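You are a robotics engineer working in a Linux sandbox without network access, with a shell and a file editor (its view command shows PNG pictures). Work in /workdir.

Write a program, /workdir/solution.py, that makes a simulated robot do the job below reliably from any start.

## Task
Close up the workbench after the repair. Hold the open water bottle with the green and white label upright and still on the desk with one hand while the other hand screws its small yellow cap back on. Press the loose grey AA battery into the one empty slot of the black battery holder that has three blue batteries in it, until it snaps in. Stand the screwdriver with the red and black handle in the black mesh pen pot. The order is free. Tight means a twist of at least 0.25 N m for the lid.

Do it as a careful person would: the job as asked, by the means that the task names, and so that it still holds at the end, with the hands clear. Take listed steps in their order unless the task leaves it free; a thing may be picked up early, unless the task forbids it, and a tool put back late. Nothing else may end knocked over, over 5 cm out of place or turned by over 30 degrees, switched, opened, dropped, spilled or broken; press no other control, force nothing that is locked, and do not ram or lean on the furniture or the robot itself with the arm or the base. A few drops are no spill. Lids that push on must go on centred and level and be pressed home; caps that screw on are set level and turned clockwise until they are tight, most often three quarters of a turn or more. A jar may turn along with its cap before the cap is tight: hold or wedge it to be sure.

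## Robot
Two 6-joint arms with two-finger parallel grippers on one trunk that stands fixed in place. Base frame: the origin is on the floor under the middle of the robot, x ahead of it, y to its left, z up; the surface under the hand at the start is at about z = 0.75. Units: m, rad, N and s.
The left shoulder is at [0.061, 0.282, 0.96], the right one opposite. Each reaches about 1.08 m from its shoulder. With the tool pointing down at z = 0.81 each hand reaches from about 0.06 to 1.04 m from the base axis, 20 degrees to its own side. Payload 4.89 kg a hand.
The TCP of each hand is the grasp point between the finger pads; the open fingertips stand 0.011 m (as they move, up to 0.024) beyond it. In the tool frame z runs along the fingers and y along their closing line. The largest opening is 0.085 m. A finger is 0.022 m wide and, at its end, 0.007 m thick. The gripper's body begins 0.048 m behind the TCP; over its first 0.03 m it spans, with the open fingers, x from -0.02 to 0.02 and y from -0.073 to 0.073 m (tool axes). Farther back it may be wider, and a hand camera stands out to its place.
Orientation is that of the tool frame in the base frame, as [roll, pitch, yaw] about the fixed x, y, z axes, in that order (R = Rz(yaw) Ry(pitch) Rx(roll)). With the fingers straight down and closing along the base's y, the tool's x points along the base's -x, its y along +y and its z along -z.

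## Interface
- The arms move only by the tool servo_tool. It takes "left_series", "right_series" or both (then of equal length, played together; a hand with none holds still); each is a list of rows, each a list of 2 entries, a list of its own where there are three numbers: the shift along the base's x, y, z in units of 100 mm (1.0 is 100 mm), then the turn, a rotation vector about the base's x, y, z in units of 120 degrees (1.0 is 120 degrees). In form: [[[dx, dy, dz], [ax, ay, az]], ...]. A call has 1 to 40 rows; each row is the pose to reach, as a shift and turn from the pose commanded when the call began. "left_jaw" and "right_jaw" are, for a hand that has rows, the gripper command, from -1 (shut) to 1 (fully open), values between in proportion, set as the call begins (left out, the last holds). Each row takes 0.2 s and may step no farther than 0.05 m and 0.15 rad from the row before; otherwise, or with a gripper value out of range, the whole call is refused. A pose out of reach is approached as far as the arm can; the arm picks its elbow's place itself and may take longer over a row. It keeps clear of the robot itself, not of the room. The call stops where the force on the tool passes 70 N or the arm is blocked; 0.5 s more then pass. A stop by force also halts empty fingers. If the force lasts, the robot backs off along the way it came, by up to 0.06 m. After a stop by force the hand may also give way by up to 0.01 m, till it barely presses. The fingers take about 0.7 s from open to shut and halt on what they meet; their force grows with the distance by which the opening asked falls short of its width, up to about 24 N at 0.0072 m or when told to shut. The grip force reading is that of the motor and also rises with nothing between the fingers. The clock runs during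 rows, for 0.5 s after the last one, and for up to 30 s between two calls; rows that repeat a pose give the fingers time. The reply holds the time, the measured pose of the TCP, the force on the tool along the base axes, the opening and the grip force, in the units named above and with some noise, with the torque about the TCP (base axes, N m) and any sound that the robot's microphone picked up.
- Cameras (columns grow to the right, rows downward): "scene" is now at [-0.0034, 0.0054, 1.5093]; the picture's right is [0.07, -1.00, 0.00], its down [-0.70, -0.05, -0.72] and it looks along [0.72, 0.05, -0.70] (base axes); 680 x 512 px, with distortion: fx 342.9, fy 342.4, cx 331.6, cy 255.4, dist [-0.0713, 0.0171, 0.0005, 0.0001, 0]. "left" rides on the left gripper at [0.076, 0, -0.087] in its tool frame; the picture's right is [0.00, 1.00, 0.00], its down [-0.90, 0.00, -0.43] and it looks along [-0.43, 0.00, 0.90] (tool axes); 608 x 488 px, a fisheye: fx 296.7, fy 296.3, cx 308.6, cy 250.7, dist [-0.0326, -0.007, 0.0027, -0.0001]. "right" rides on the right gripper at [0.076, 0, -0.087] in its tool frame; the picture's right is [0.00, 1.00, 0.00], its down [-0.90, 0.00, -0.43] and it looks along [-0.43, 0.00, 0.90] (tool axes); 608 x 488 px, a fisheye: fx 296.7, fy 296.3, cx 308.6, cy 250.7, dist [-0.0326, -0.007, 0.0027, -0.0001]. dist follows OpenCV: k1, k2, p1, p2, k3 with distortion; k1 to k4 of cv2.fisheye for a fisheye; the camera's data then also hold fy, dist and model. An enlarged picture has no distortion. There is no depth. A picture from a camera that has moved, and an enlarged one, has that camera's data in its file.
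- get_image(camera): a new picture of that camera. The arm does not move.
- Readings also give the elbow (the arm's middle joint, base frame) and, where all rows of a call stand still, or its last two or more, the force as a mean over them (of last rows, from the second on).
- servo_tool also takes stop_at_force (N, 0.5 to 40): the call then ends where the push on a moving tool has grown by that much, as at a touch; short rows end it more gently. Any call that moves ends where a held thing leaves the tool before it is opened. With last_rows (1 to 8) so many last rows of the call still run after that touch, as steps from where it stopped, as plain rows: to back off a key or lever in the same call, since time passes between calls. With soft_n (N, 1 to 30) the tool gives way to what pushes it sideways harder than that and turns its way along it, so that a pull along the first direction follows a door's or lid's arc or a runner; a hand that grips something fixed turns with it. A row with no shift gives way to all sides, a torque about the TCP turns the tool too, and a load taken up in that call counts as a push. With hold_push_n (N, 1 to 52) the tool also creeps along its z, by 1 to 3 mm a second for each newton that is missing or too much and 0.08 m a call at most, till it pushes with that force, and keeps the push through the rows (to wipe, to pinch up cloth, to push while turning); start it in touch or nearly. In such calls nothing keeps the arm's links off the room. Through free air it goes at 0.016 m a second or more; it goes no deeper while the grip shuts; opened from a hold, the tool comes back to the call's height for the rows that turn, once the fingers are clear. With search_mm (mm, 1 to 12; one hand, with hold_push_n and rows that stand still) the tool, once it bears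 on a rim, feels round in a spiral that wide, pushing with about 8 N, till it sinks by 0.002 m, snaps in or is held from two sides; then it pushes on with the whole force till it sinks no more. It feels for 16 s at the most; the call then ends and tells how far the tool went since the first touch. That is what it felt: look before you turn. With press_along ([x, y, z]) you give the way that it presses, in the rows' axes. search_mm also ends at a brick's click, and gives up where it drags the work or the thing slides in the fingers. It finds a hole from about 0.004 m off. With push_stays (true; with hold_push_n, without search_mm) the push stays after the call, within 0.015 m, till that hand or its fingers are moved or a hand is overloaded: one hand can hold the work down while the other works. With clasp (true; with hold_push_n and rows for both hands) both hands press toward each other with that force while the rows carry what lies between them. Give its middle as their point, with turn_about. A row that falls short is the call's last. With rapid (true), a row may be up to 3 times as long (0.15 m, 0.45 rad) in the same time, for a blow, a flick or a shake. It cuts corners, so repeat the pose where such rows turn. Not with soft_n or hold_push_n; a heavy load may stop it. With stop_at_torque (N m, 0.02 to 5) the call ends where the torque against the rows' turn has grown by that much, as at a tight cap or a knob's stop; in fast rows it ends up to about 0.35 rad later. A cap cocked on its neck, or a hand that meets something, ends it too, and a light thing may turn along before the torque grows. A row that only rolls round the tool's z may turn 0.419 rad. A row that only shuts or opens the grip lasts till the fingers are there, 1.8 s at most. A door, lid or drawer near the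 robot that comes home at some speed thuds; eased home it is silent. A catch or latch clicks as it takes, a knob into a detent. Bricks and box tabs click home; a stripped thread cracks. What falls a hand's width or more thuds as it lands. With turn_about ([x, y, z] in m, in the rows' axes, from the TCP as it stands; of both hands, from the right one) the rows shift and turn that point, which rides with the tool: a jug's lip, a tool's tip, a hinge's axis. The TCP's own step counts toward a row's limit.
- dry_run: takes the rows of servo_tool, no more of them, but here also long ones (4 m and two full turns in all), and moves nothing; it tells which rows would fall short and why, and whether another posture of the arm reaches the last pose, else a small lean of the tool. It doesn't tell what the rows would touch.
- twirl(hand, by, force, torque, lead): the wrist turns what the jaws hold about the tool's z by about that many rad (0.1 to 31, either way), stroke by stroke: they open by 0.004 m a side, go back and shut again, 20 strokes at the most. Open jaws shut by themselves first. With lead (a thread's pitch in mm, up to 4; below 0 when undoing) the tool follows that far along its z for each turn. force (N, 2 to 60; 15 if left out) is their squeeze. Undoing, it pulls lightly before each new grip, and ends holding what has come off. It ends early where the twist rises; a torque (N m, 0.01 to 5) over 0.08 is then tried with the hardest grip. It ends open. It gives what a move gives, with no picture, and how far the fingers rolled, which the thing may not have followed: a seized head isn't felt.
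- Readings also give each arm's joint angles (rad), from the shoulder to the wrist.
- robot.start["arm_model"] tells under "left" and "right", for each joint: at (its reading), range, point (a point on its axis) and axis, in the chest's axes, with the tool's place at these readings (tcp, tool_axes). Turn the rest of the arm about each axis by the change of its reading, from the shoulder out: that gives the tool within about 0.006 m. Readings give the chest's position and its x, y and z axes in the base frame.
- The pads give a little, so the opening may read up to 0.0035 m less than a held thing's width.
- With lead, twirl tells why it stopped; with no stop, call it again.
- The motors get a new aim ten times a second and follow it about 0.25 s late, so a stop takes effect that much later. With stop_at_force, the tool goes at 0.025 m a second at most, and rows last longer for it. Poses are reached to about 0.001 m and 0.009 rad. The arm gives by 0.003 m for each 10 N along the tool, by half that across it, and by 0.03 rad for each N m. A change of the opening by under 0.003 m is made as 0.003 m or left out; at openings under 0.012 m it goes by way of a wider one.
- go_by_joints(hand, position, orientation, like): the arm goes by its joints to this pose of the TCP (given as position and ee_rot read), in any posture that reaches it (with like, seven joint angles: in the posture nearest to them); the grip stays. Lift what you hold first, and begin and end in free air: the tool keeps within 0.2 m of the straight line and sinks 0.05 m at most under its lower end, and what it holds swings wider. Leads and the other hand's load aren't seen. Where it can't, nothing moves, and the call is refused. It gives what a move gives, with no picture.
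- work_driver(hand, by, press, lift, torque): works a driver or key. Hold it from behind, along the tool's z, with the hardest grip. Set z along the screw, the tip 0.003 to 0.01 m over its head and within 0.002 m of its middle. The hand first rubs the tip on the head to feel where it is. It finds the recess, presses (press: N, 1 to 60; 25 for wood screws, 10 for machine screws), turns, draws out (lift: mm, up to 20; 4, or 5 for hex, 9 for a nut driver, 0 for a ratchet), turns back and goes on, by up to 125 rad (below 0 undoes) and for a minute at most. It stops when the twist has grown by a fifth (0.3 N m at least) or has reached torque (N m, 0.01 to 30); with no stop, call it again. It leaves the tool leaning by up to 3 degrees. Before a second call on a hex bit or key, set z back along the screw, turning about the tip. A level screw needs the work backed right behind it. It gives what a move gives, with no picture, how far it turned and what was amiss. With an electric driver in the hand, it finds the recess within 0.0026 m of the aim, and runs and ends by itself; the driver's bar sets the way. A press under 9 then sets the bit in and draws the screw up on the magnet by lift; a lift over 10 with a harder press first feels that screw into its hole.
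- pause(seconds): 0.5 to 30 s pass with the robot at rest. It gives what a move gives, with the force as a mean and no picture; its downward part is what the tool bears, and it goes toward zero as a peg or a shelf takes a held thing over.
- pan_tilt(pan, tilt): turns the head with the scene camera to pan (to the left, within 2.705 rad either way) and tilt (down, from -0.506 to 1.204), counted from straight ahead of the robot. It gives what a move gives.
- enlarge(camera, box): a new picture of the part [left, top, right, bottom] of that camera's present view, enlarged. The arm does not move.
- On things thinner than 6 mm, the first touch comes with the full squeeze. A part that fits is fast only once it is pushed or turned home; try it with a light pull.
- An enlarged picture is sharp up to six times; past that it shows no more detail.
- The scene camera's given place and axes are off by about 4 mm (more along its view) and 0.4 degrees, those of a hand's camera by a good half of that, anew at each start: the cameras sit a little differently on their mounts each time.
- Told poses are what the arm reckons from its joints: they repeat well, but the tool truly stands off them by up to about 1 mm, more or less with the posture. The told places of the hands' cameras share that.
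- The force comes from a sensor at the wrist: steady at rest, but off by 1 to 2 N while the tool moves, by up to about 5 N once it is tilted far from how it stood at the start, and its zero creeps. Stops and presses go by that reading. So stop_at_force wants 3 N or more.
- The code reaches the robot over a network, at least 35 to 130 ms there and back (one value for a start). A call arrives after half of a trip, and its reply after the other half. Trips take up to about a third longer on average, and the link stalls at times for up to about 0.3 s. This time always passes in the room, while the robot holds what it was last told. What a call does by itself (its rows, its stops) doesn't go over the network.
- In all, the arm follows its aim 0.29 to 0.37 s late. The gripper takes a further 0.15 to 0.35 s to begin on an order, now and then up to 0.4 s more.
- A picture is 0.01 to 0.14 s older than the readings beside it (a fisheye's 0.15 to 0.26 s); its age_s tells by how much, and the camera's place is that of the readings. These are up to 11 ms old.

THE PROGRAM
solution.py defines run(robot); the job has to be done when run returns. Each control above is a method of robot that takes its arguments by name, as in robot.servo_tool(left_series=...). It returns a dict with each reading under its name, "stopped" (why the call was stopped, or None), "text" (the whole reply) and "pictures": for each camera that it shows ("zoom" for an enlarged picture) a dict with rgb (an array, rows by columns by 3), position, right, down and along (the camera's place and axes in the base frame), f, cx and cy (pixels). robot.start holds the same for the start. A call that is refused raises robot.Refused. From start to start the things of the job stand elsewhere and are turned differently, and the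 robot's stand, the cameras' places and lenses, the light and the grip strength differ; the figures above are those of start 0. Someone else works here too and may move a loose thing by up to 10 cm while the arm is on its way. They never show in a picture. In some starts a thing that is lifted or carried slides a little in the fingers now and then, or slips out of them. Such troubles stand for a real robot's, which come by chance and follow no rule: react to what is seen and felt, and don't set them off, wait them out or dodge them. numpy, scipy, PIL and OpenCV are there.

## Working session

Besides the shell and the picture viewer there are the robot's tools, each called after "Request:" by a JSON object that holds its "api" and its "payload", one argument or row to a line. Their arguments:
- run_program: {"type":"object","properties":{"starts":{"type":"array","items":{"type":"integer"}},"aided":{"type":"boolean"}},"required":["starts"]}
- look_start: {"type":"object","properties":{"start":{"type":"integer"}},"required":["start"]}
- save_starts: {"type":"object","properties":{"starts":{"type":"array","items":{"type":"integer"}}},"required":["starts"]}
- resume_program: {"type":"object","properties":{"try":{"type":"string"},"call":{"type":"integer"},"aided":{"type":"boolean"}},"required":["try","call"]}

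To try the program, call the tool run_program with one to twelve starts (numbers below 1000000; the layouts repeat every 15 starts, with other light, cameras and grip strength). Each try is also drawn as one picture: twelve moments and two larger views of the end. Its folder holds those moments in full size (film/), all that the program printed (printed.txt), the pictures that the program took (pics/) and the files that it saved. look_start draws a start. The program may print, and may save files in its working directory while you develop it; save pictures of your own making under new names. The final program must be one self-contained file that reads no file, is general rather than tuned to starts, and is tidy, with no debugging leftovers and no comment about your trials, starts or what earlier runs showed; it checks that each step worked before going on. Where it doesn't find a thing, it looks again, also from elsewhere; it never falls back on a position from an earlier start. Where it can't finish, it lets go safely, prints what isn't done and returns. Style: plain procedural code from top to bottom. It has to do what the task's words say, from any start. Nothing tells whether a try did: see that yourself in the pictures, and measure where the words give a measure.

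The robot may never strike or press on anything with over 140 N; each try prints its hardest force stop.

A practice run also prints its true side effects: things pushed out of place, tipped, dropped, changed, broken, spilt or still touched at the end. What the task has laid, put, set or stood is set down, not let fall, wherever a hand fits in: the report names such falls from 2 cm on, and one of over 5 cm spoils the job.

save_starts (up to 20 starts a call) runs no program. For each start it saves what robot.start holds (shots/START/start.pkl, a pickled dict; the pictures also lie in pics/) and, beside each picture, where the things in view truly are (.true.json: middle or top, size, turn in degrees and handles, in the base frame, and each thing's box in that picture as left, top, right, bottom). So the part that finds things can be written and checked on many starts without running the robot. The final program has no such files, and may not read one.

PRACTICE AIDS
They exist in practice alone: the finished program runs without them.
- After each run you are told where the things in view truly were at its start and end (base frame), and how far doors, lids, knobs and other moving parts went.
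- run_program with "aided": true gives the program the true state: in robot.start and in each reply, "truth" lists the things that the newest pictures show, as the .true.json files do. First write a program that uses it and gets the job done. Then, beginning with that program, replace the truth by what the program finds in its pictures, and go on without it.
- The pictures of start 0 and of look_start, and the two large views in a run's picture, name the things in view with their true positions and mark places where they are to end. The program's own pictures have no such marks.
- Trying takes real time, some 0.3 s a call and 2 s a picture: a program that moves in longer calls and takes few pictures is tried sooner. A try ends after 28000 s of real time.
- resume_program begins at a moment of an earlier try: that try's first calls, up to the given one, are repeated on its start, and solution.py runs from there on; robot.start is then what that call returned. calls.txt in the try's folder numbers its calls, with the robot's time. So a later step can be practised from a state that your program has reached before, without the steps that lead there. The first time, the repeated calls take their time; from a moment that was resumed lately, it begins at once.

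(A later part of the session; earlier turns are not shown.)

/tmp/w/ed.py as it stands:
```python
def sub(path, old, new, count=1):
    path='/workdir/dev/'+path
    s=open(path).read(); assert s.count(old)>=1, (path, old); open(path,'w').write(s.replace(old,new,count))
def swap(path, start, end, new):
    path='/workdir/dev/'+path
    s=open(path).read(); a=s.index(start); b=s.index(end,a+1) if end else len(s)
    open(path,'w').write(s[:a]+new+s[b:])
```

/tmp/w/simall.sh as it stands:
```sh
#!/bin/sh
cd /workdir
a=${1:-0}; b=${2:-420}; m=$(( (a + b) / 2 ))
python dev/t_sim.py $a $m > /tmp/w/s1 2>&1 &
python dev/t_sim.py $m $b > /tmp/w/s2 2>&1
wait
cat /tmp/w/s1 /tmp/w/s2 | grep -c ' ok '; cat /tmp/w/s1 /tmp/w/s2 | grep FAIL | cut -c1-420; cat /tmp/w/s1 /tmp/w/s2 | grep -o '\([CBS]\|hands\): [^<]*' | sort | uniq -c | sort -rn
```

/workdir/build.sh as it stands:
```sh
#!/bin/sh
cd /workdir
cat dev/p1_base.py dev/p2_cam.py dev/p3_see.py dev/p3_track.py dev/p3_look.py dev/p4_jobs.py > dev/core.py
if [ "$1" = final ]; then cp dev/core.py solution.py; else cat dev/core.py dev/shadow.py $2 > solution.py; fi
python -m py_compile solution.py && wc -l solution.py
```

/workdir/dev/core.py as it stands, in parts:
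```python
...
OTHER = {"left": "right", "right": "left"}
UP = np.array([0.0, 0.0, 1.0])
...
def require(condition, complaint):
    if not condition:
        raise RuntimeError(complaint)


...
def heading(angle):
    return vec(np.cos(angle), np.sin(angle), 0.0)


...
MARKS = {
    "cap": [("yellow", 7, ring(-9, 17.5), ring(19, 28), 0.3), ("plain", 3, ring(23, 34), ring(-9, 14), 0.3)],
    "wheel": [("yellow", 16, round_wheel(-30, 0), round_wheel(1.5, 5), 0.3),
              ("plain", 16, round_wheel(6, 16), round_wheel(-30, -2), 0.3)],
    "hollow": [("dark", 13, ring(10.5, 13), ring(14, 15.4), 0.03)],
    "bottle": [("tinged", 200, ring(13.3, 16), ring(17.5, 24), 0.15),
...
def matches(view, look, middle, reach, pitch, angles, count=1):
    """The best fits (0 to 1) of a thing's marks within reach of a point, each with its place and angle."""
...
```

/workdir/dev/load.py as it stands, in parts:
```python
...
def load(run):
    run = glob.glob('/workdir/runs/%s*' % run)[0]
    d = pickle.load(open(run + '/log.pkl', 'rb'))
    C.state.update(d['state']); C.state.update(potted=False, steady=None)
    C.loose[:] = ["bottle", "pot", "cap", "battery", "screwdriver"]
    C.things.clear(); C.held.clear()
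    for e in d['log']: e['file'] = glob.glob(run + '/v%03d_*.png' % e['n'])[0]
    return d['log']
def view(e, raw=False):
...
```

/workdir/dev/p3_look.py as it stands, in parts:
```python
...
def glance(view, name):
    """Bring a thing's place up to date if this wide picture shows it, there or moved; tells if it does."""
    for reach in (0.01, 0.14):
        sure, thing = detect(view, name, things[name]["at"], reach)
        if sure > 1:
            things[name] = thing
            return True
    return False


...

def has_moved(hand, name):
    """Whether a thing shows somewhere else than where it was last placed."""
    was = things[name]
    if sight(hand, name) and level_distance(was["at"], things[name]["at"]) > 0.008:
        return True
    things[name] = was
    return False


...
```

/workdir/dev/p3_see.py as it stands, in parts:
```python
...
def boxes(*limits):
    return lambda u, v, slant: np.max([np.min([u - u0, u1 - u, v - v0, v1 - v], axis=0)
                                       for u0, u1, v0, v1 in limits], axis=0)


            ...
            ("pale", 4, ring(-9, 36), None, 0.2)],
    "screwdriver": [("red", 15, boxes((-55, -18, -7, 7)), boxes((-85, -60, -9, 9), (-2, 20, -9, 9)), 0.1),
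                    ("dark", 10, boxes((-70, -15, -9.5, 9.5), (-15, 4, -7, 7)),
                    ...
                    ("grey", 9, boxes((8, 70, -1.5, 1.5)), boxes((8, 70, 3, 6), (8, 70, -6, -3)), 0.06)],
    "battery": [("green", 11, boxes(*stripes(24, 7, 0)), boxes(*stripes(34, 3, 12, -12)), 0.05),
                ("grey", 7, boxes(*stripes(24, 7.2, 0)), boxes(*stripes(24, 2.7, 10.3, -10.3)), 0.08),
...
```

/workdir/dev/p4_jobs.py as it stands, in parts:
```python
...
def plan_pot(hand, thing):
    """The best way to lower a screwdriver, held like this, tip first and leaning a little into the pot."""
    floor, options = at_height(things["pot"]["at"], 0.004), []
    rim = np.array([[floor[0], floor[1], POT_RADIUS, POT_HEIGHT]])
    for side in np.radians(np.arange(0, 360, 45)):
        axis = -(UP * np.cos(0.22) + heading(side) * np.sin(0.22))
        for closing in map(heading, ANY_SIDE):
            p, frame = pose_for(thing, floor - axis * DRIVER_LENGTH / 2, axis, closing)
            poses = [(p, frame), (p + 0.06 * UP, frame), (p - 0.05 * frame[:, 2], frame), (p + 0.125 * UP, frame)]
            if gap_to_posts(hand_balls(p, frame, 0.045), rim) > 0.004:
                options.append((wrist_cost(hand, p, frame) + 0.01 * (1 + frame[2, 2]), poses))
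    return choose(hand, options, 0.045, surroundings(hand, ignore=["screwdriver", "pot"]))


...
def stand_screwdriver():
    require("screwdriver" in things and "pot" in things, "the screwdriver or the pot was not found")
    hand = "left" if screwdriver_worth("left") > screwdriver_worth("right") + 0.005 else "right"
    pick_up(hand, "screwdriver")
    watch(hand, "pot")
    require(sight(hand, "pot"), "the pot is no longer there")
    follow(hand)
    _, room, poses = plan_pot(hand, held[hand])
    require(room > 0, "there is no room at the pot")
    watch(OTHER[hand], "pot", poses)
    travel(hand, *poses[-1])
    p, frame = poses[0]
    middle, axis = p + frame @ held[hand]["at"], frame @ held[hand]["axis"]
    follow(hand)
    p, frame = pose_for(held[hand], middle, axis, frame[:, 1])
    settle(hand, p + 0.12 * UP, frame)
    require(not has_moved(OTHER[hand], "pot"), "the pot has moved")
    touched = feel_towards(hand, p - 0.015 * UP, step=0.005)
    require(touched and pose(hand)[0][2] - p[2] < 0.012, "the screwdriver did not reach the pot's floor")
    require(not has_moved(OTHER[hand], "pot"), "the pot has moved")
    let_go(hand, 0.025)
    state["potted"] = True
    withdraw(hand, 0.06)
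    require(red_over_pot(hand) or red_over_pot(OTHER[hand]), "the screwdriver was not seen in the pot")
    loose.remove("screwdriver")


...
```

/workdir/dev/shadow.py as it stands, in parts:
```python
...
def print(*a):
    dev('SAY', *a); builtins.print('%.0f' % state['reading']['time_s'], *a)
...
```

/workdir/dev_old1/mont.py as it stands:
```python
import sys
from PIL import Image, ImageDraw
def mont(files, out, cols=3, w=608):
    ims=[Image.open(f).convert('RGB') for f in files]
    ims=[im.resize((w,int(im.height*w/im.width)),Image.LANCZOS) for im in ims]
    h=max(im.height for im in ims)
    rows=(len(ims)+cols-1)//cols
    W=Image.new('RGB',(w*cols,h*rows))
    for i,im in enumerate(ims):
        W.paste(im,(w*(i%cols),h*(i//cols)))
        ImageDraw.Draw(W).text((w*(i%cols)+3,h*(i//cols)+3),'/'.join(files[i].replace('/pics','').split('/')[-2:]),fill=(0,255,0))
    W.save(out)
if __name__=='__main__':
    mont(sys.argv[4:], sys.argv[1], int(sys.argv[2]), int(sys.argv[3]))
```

```bash
cd /workdir; cat dev/mont.py | head -20; python dev/mont.py 480 3 025_start72:44,47,48,51,52,53
```

```text
import sys, glob, cv2, numpy as np
# mont.py size cols run:n,n,n ...
size, cols = int(sys.argv[1]), int(sys.argv[2]); ims=[]
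for a in sys.argv[3:]:
    run, ns = a.split(':')
    for n in ns.split(','):
        f = glob.glob('/workdir/runs/%s/v%03d_*.png' % (run, int(n)))[0]
        im = cv2.resize(cv2.imread(f), (size, size), interpolation=cv2.INTER_AREA)
        cv2.putText(im, run[-8:]+':'+n, (3, 14), 0, 0.45, (255, 255, 255), 1); ims.append(im)
while len(ims) % cols: ims.append(ims[0]*0)
cv2.imwrite('/tmp/w/a.png', np.vstack([np.hstack(ims[i:i+cols]) for i in range(0, len(ims), cols)]))
```

View /tmp/w/a.png

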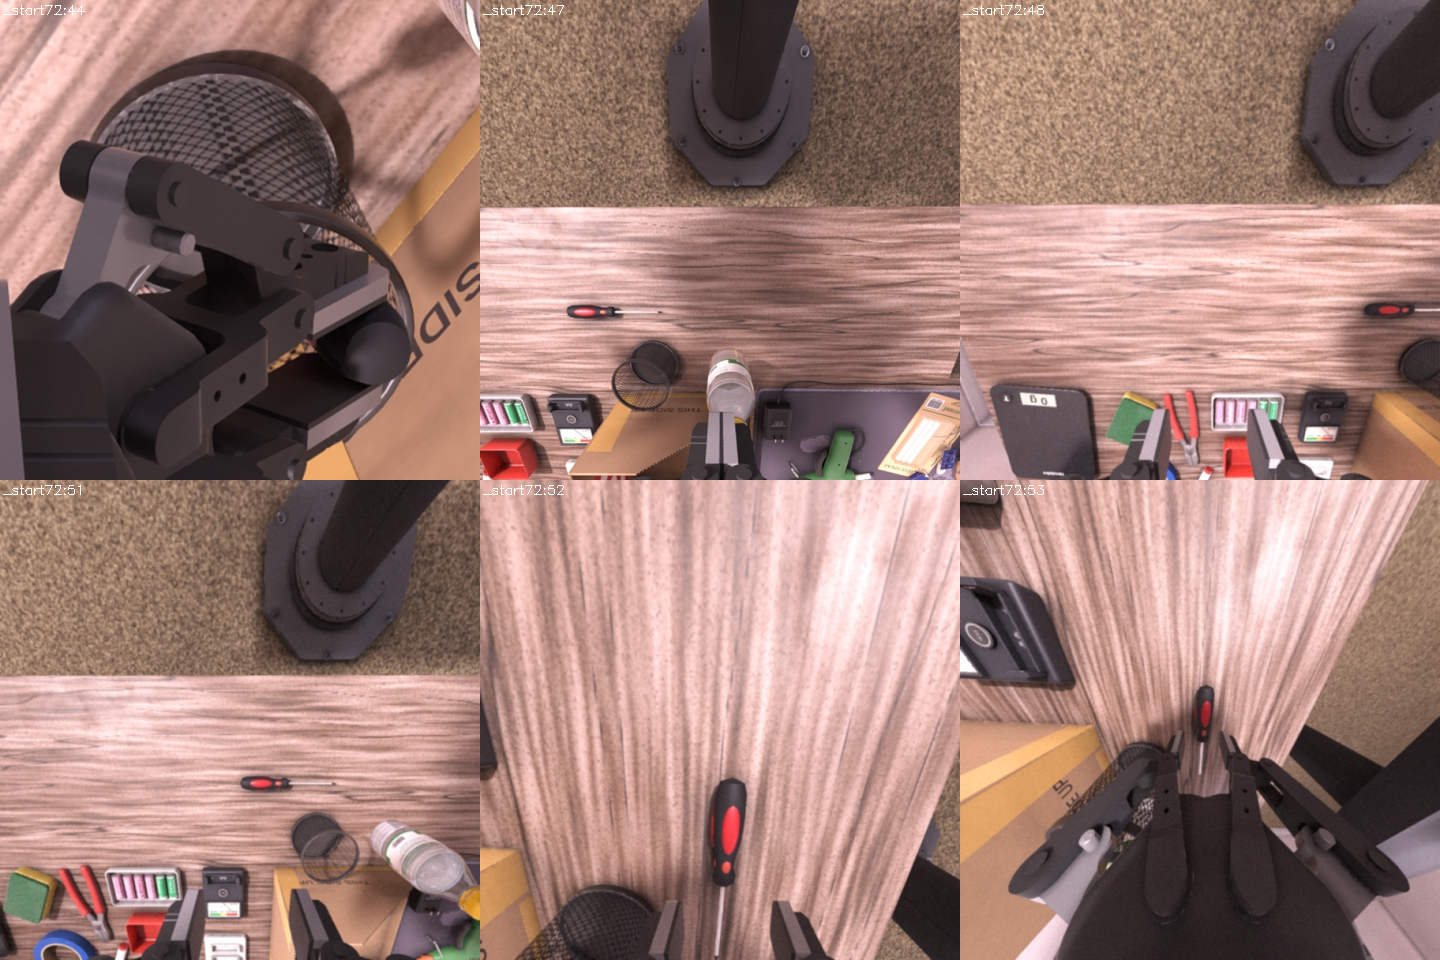

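```bash
cd /workdir; cat dev/load.py; cat dev/t_redetect.py; ls -d runs/01[5-9]* runs/02* | wc -l
```

```text
# offline helper: load a shadow run's views into the core module
import pickle, sys, glob, cv2, numpy as np
sys.path.insert(0, '/workdir/dev')
import core as C
def load(run):
    run = glob.glob('/workdir/runs/%s*' % run)[0]
    d = pickle.load(open(run + '/log.pkl', 'rb'))
    C.state.update(d['state']); C.state.update(potted=False, steady=None)
    C.loose[:] = ["bottle", "pot", "cap", "battery", "screwdriver"]
    C.things.clear(); C.held.clear()
    for e in d['log']: e['file'] = glob.glob(run + '/v%03d_*.png' % e['n'])[0]
    return d['log']
def view(e, raw=False):
    v = dict(e['view'], rgb=cv2.imread(e['file'])[:, :, ::-1].copy())
    v.pop('colours', None)
    cam = v['camera']
    if cam == 'scene': return v
    p, fr = e['poses'][cam]
    v = dict(v, eye=p + fr @ C.LENS_PLACE, axes=fr @ C.LENS_AXES)
    return v if raw else C.mounted(v, C.state['mount'][cam])
# t_redetect.py look runs... : score the logged views again with the present code
import sys,glob,collections,os; sys.path.insert(0,'/workdir/dev')
from load import *
look=sys.argv[1]; name={'capped':'bottle','wheel':'cap'}.get(look,look)
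if os.environ.get('X'): exec(os.environ['X'])
T=collections.defaultdict(list); F=collections.defaultdict(list)
NAMES = {'bottle': 'water bottle', 'cap': 'lid', 'pot': 'pen pot', 'screwdriver': 'cross-head screwdriver', 'battery': 'AA battery', 'holder': "spare holder's second slot"}
for run in sys.argv[2:]:
    run=os.path.basename(run)
    try: L=load(run)
    except Exception as e: continue
    for e in L:
        fs=[f for f in e['finds'] if f.get('look',f['name'])==look]
        if not fs: continue
        f=fs[-1]; reach=0.14 if 0.009<f['reach']<0.2 else f['reach']
        ts=[np.array(t['centre']) for t in (e['truth'] or []) if t['name']==NAMES[name]]
        if name in e['true']: ts.append(np.array(e['true'][name]['centre']))
        sure,th=C.detect(view(e),name,f['middle'],reach,look)
        d=min([np.linalg.norm((t-th['at'])[:2]) for t in ts] or [1])
        key='near' if reach<0.009 else 'glance' if reach<0.2 else 'wide'
        (T if d<0.012 else F)[key].append((round(float(sure),2),run[1:3]+'_'+run.split('start')[1],e['n'],round(d*1000,1),'neck' if 'over_neck' in e['callers'] else ''))
for k in sorted(set(T)|set(F)):
    t=sorted(T[k]); f=sorted(F[k],reverse=True); er=[x[3] for x in t if x[0]>0.7] or [0]
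    print(k,len(t),'p10 %.2f p50 %.2f'%tuple(np.percentile([x[0] for x in t] or [0],[10,50])),'err mean %.2f max %.1f'%(np.mean(er),max(er)),'neck',np.round(np.percentile([x[3] for x in t if x[4]] or [0],[50,90,100]),1),'\n    low',[x[:3] for x in t[:5]],'\n    false',len(f),[x[:3] for x in f[:5]])
67
```

```bash
cd /workdir; cat > dev/t_flip.py <<'EOF'
# true against reversed screwdriver fits, mark by mark
import sys,glob,os; sys.path.insert(0,'/workdir/dev')
from load import *
base = list(C.MARKS['screwdriver'])
B = C.boxes
V = {'now': base}
exec(open('/tmp/w/variants.py').read())
out = {k: [] for k in V}
for run in sys.argv[1:]:
    run=os.path.basename(run)
    try: L=load(run)
    except Exception as e: continue
    for e in L:
        if e['tag'] not in ('look_down','sight'): continue
        if e['tag']=='sight' and not any(f['name']=='screwdriver' for f in e['finds']): continue
        ts=[t for t in (e['truth'] or []) if t['name']=='cross-head screwdriver' and t['centre'][2]<0.765]
        if not ts or any(h['name']=='screwdriver' for h in e['held'].values()): continue
        t=ts[0]; v=view(e); at=np.array(t['centre']); ang=np.radians(t['yaw']+180); ax=C.heading(ang)
        if e['tag']=='look_down' and np.abs(at-e['poses'][v['camera']][0])[:2].max()>0.22: continue
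        for k,m in V.items():
            C.MARKS['screwdriver']=m
            sw=np.radians([-3,-1.5,0,1.5,3])
            a=C.matches(v,'screwdriver',at,0.006,0.0007,ang+sw)[0]
            b=C.matches(v,'screwdriver',at-0.067*ax,0.006,0.0007,ang+np.pi+sw)[0]
            out[k].append((a[0],b[0],run[1:3]+'_'+run.split('start')[1],e['n'],e['tag'][0],np.linalg.norm((a[1]-at)[:2])*1000))
for k,o in out.items():
    for tag in 'ls':
        r=[x for x in o if x[4]==tag and x[0]>0.01]
        a=np.array([x[0] for x in r]); b=np.array([x[1] for x in r])
        print(k,tag,len(r),'true',np.round(np.percentile(a,[0,2,10,50]),2),'rev',np.round(np.percentile(b,[50,90,98,100]),2),'ratio',np.round(np.percentile(b/a,[90,98,100]),2),'err',np.round(np.percentile([x[5] for x in r],[50,90]),1),[x[2:4] for x in sorted(r,key=lambda x:x[0])[:3]],[x[2:4] for x in sorted(r,key=lambda x:-x[1])[:3]])
EOF
cat > /tmp/w/variants.py <<'EOF'
V['butt']=base[:2]+[("grey", 9, B((8,70,-1.5,1.5)), B((8,70,3,6),(8,70,-6,-3),(-87,-76,-1.5,1.5)), 0.06)]
V['least']=base[:2]+[("grey", 9, B((8,70,-1.5,1.5)), B((8,70,3,6),(8,70,-6,-3)), 0.2)]
V['extra']=base+[("grey", 9, B((8,22,-1.5,1.5)), B((-87,-76,-1.5,1.5)), 0.03)]
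V['red']=[("red", 15, B((-55,-22,-6,6)), B((-85,-60,-9,9),(-2,20,-9,9),(-18,-15,-9,9)), 0.1)]+base[1:]
EOF
python dev/t_flip.py runs/024_* runs/025_* > /tmp/w/f1 & python dev/t_flip.py runs/020_* runs/021_* > /tmp/w/f2; wait; cat /tmp/w/f1 /tmp/w/f2
```

```text
Still running in the background as job /tmp/bash_jobs.1000/3866dff1bad8 (pid 7001).
```

```bash
cat /tmp/w/f1 /tmp/w/f2
```

```text
now l 165 true [0.29 0.31 0.4  0.55] rev [0.04 0.16 0.37 0.46] ratio [0.3  0.63 0.7 ] err [2.2 3.9] [('24_67', 6), ('25_82', 6), ('25_72', 63)] [('25_72', 49), ('25_72', 51), ('25_72', 50)]
now s 52 true [0.29 0.29 0.35 0.46] rev [0.01 0.11 0.29 0.32] ratio [0.21 0.62 0.68] err [2.2 3.7] [('24_58', 35), ('25_72', 68), ('25_71', 36)] [('25_72', 52), ('25_72', 53), ('24_61', 37)]
butt l 165 true [0.27 0.3  0.39 0.54] rev [0.05 0.12 0.2  0.3 ] ratio [0.21 0.4  0.5 ] err [2.2 4. ] [('24_67', 6), ('24_58', 6), ('25_82', 6)] [('25_72', 49), ('25_72', 51), ('25_72', 50)]
butt s 52 true [0.25 0.29 0.33 0.46] rev [0.   0.09 0.25 0.29] ratio [0.2  0.53 0.62] err [2.2 4.1] [('24_58', 35), ('24_58', 36), ('25_72', 68)] [('25_72', 52), ('25_72', 53), ('24_33', 37)]
least l 165 true [0.13 0.23 0.32 0.46] rev [0.02 0.08 0.21 0.26] ratio [0.15 0.45 0.51] err [2.2 3.8] [('24_58', 6), ('24_67', 6), ('25_84', 29)] [('25_72', 49), ('25_72', 51), ('25_76', 7)]
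least s 52 true [0.15 0.18 0.29 0.41] rev [0.01 0.09 0.19 0.2 ] ratio [0.2  0.48 0.51] err [2.1 4.1] [('24_58', 35), ('24_58', 36), ('25_72', 68)] [('25_72', 52), ('25_72', 53), ('24_61', 37)]
extra l 165 true [0.28 0.3  0.38 0.53] rev [0.01 0.06 0.11 0.21] ratio [0.11 0.26 0.35] err [2.2 3.8] [('24_67', 6), ('25_72', 63), ('25_82', 6)] [('25_72', 51), ('25_72', 49), ('25_72', 50)]
extra s 52 true [0.24 0.27 0.32 0.44] rev [0.   0.04 0.16 0.24] ratio [0.11 0.34 0.53] err [2.2 4.1] [('24_66', 36), ('24_66', 35), ('25_72', 68)] [('25_72', 52), ('25_72', 53), ('24_68', 37)]
red l 165 true [0.32 0.34 0.46 0.63] rev [0.04 0.16 0.33 0.45] ratio [0.26 0.54 0.61] err [1.6 3.1] [('24_67', 6), ('25_82', 6), ('25_72', 63)] [('25_72', 49), ('25_72', 51), ('25_72', 50)]
red s 52 true [0.33 0.33 0.38 0.54] rev [0.01 0.1  0.27 0.28] ratio [0.16 0.49 0.52] err [1.6 3.1] [('25_72', 68), ('24_58', 35), ('24_67', 41)] [('25_72', 52), ('25_72', 53), ('24_61', 37)]
now l 189 true [0.16 0.3  0.37 0.54] rev [0.04 0.25 0.37 0.45] ratio [0.42 0.59 0.73] err [2.5 3.8] [('21_54', 29), ('20_41', 3), ('21_41', 33)] [('20_33', 44), ('20_33', 46), ('20_33', 43)]
now s 54 true [0.26 0.3  0.35 0.45] rev [0.01 0.06 0.25 0.28] ratio [0.14 0.43 0.5 ] err [2.1 3.4] [('21_58', 38), ('20_41', 36), ('21_41', 35)] [('21_46', 37), ('20_31', 42), ('20_31', 41)]
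butt l 189 true [0.17 0.29 0.37 0.53] rev [0.04 0.13 0.22 0.37] ratio [0.24 0.36 0.62] err [2.5 4.1] [('21_54', 29), ('20_37', 6), ('20_41', 3)] [('20_33', 43), ('20_33', 44), ('20_33', 46)]
butt s 54 true [0.23 0.29 0.34 0.44] rev [0.   0.05 0.11 0.13] ratio [0.11 0.24 0.26] err [2.1 3.8] [('21_58', 38), ('21_58', 39), ('20_41', 36)] [('20_33', 37), ('21_33', 38), ('21_46', 37)]
least l 189 true [0.1  0.22 0.28 0.46] rev [0.02 0.12 0.21 0.25] ratio [0.24 0.39 0.49] err [2.5 3.8] [('21_54', 29), ('21_58', 6), ('20_37', 6)] [('20_33', 43), ('20_33', 44), ('20_33', 46)]
least s 54 true [0.14 0.19 0.3  0.4 ] rev [0.01 0.04 0.14 0.16] ratio [0.1  0.32 0.32] err [2.1 3.1] [('21_58', 38), ('21_58', 39), ('20_41', 36)] [('21_46', 37), ('20_31', 42), ('20_31', 41)]
extra l 189 true [0.16 0.29 0.35 0.52] rev [0.01 0.06 0.1  0.29] ratio [0.11 0.18 0.52] err [2.2 3.8] [('21_54', 29), ('21_41', 33), ('20_41', 3)] [('20_33', 43), ('20_33', 44), ('20_38', 59)]
extra s 54 true [0.25 0.26 0.31 0.42] rev [0.   0.02 0.06 0.08] ratio [0.04 0.14 0.19] err [1.8 3.6] [('21_58', 38), ('20_36', 37), ('20_41', 36)] [('20_33', 37), ('21_33', 38), ('21_33', 37)]
red l 189 true [0.18 0.33 0.41 0.62] rev [0.04 0.24 0.35 0.45] ratio [0.35 0.49 0.63] err [2.2 3.5] [('21_54', 29), ('21_41', 33), ('20_41', 3)] [('20_33', 44), ('20_33', 46), ('20_33', 45)]
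red s 54 true [0.3  0.35 0.39 0.52] rev [0.01 0.06 0.23 0.26] ratio [0.12 0.34 0.39] err [1.6 2.5] [('21_58', 38), ('20_41', 36), ('21_41', 35)] [('21_46', 37), ('20_31', 42), ('20_31', 41)]
```

```bash
cd /workdir; cat > /tmp/w/e5.py <<'EOF'
import sys; sys.path.insert(0, '/tmp/w')
from ed import *
swap('p3_see.py', '''    "screwdriver": [("red"''', '''    "battery": [("green"''', '''    "screwdriver": [("red", 15, boxes((-55, -22, -6, 6)),
                     boxes((-85, -60, -9, 9), (-18, -15, -9, 9), (-2, 20, -9, 9)), 0.1),
                    ("dark", 10, boxes((-70, -15, -9.5, 9.5), (-15, 4, -7, 7)),
                     boxes((-70, 4, 12, 17), (-70, 4, -17, -12), (-83, -73, -9, 9), (6, 16, -9, 9)), 0.05),
                    ("grey", 9, boxes((8, 70, -1.5, 1.5)), boxes((8, 70, 3, 6), (8, 70, -6, -3)), 0.06),
                    ("grey", 9, boxes((8, 22, -1.5, 1.5)), boxes((-87, -76, -1.5, 1.5)), 0.03)],
''')
sub('p3_look.py', '''    for reach in (0.01, 0.14):
''', '''    for reach in (0.08 if name == "screwdriver" else 0.01, 0.14):  # both ends of its handle have to compete
''')
sub('p3_look.py', '''def has_moved(hand, name):
    """Whether a thing shows somewhere else than where it was last placed."""''', '''def has_moved(hand, name, by=0.008):
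    """Whether a thing shows somewhere else than where it was last placed."""''')
sub('p3_look.py', '''things[name]["at"]) > 0.008:''', '''things[name]["at"]) > by:''')
sub('p4_jobs.py', '''reach the pot's floor")
    require(not has_moved(OTHER[hand], "pot"), "the pot has moved")''', '''reach the pot's floor")
    require(not has_moved(OTHER[hand], "pot", by=0.02), "the pot has moved")''')
sub('p4_jobs.py', '''            poses = [(p, frame), (p + 0.06 * UP, frame), (p - 0.05 * frame[:, 2], frame), (p + 0.125 * UP, frame)]''',
'''            poses = [(p + shift, frame) for shift in (0, -0.015 * UP, 0.06 * UP, -0.05 * frame[:, 2], 0.125 * UP)]''')
EOF
python /tmp/w/e5.py; ./build.sh; python dev/t_redetect.py screwdriver runs/025_start7[0-5] runs/024_start{58,66,67} > /tmp/w/f1 & python dev/t_redetect.py screwdriver runs/020_start{33,38,41,37} runs/021_start{54,41,58,46} runs/025_start8* > /tmp/w/f2; wait; cat /tmp/w/f1 /tmp/w/f2
```

```text
1597 solution.py
glance 17 p10 1.52 p50 2.14 err mean 1.85 max 3.6 neck [0. 0. 0.] 
    low [(1.36, '24_67', 10), (1.42, '25_71', 16), (1.59, '25_70', 10), (1.75, '24_66', 10), (1.81, '25_72', 67)] 
    false 1 [(0.0, '24_67', 29)]
near 20 p10 1.25 p50 1.77 err mean 1.83 max 3.5 neck [0. 0. 0.] 
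    low [(1.21, '24_66', 36), (1.25, '24_58', 35), (1.25, '25_72', 68), (1.39, '24_66', 35), (1.45, '25_71', 36)] 
    false 2 [(0.86, '25_72', 52), (0.66, '25_72', 53)]
wide 26 p10 1.09 p50 1.80 err mean 1.29 max 3.5 neck [0. 0. 0.] 
    low [(0.57, '25_72', 6), (0.6, '25_74', 6), (1.06, '25_71', 6), (1.13, '25_72', 62), (1.15, '24_67', 5)] 
    false 29 [(0.63, '25_72', 48), (0.34, '25_72', 64), (0.28, '24_66', 7), (0.27, '24_66', 19), (0.23, '24_58', 7)]
glance 26 p10 1.38 p50 2.08 err mean 1.81 max 4.0 neck [0. 0. 0.] 
    low [(0.71, '21_54', 29), (1.29, '20_41', 16), (1.38, '21_41', 16), (1.39, '20_37', 10), (1.41, '25_82', 10)] 
    false 1 [(0.05, '25_82', 29)]
near 26 p10 1.43 p50 2.08 err mean 1.67 max 3.4 neck [0. 0. 0.] 
    low [(1.14, '21_58', 38), (1.3, '20_41', 36), (1.36, '21_41', 35), (1.49, '25_82', 41), (1.53, '25_82', 42)] 
    false 0 []
wide 31 p10 1.13 p50 1.92 err mean 2.04 max 8.4 neck [0. 0. 0.] 
    low [(0.9, '21_41', 6), (0.95, '20_41', 6), (1.1, '20_37', 31), (1.13, '21_41', 30), (1.14, '25_82', 5)] 
    false 42 [(0.33, '25_82', 7), (0.32, '20_38', 5), (0.31, '21_46', 6), (0.28, '20_37', 7), (0.26, '20_38', 7)]
```

```bash
cd /workdir; /tmp/w/simall.sh 0 240
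```

```text
239
60 L0 FAIL 3s EVENT slip cap [ 0.613 -0.014] [-0. -0. -1.] | C: the cap slipped out <cap_bottle>set_cap_on>follow. | C: there is no room to take the cap <cap_bottle>take_cap>pick_up. | Not done: C.
     37 S: the screwdriver slipped out 
     35 B: the battery slipped out 
     32 C: the cap slipped out 
      3 S: there is no room at the pot 
      1 C: there is no room to take the cap 
      1 B: the battery is no longer there 
```

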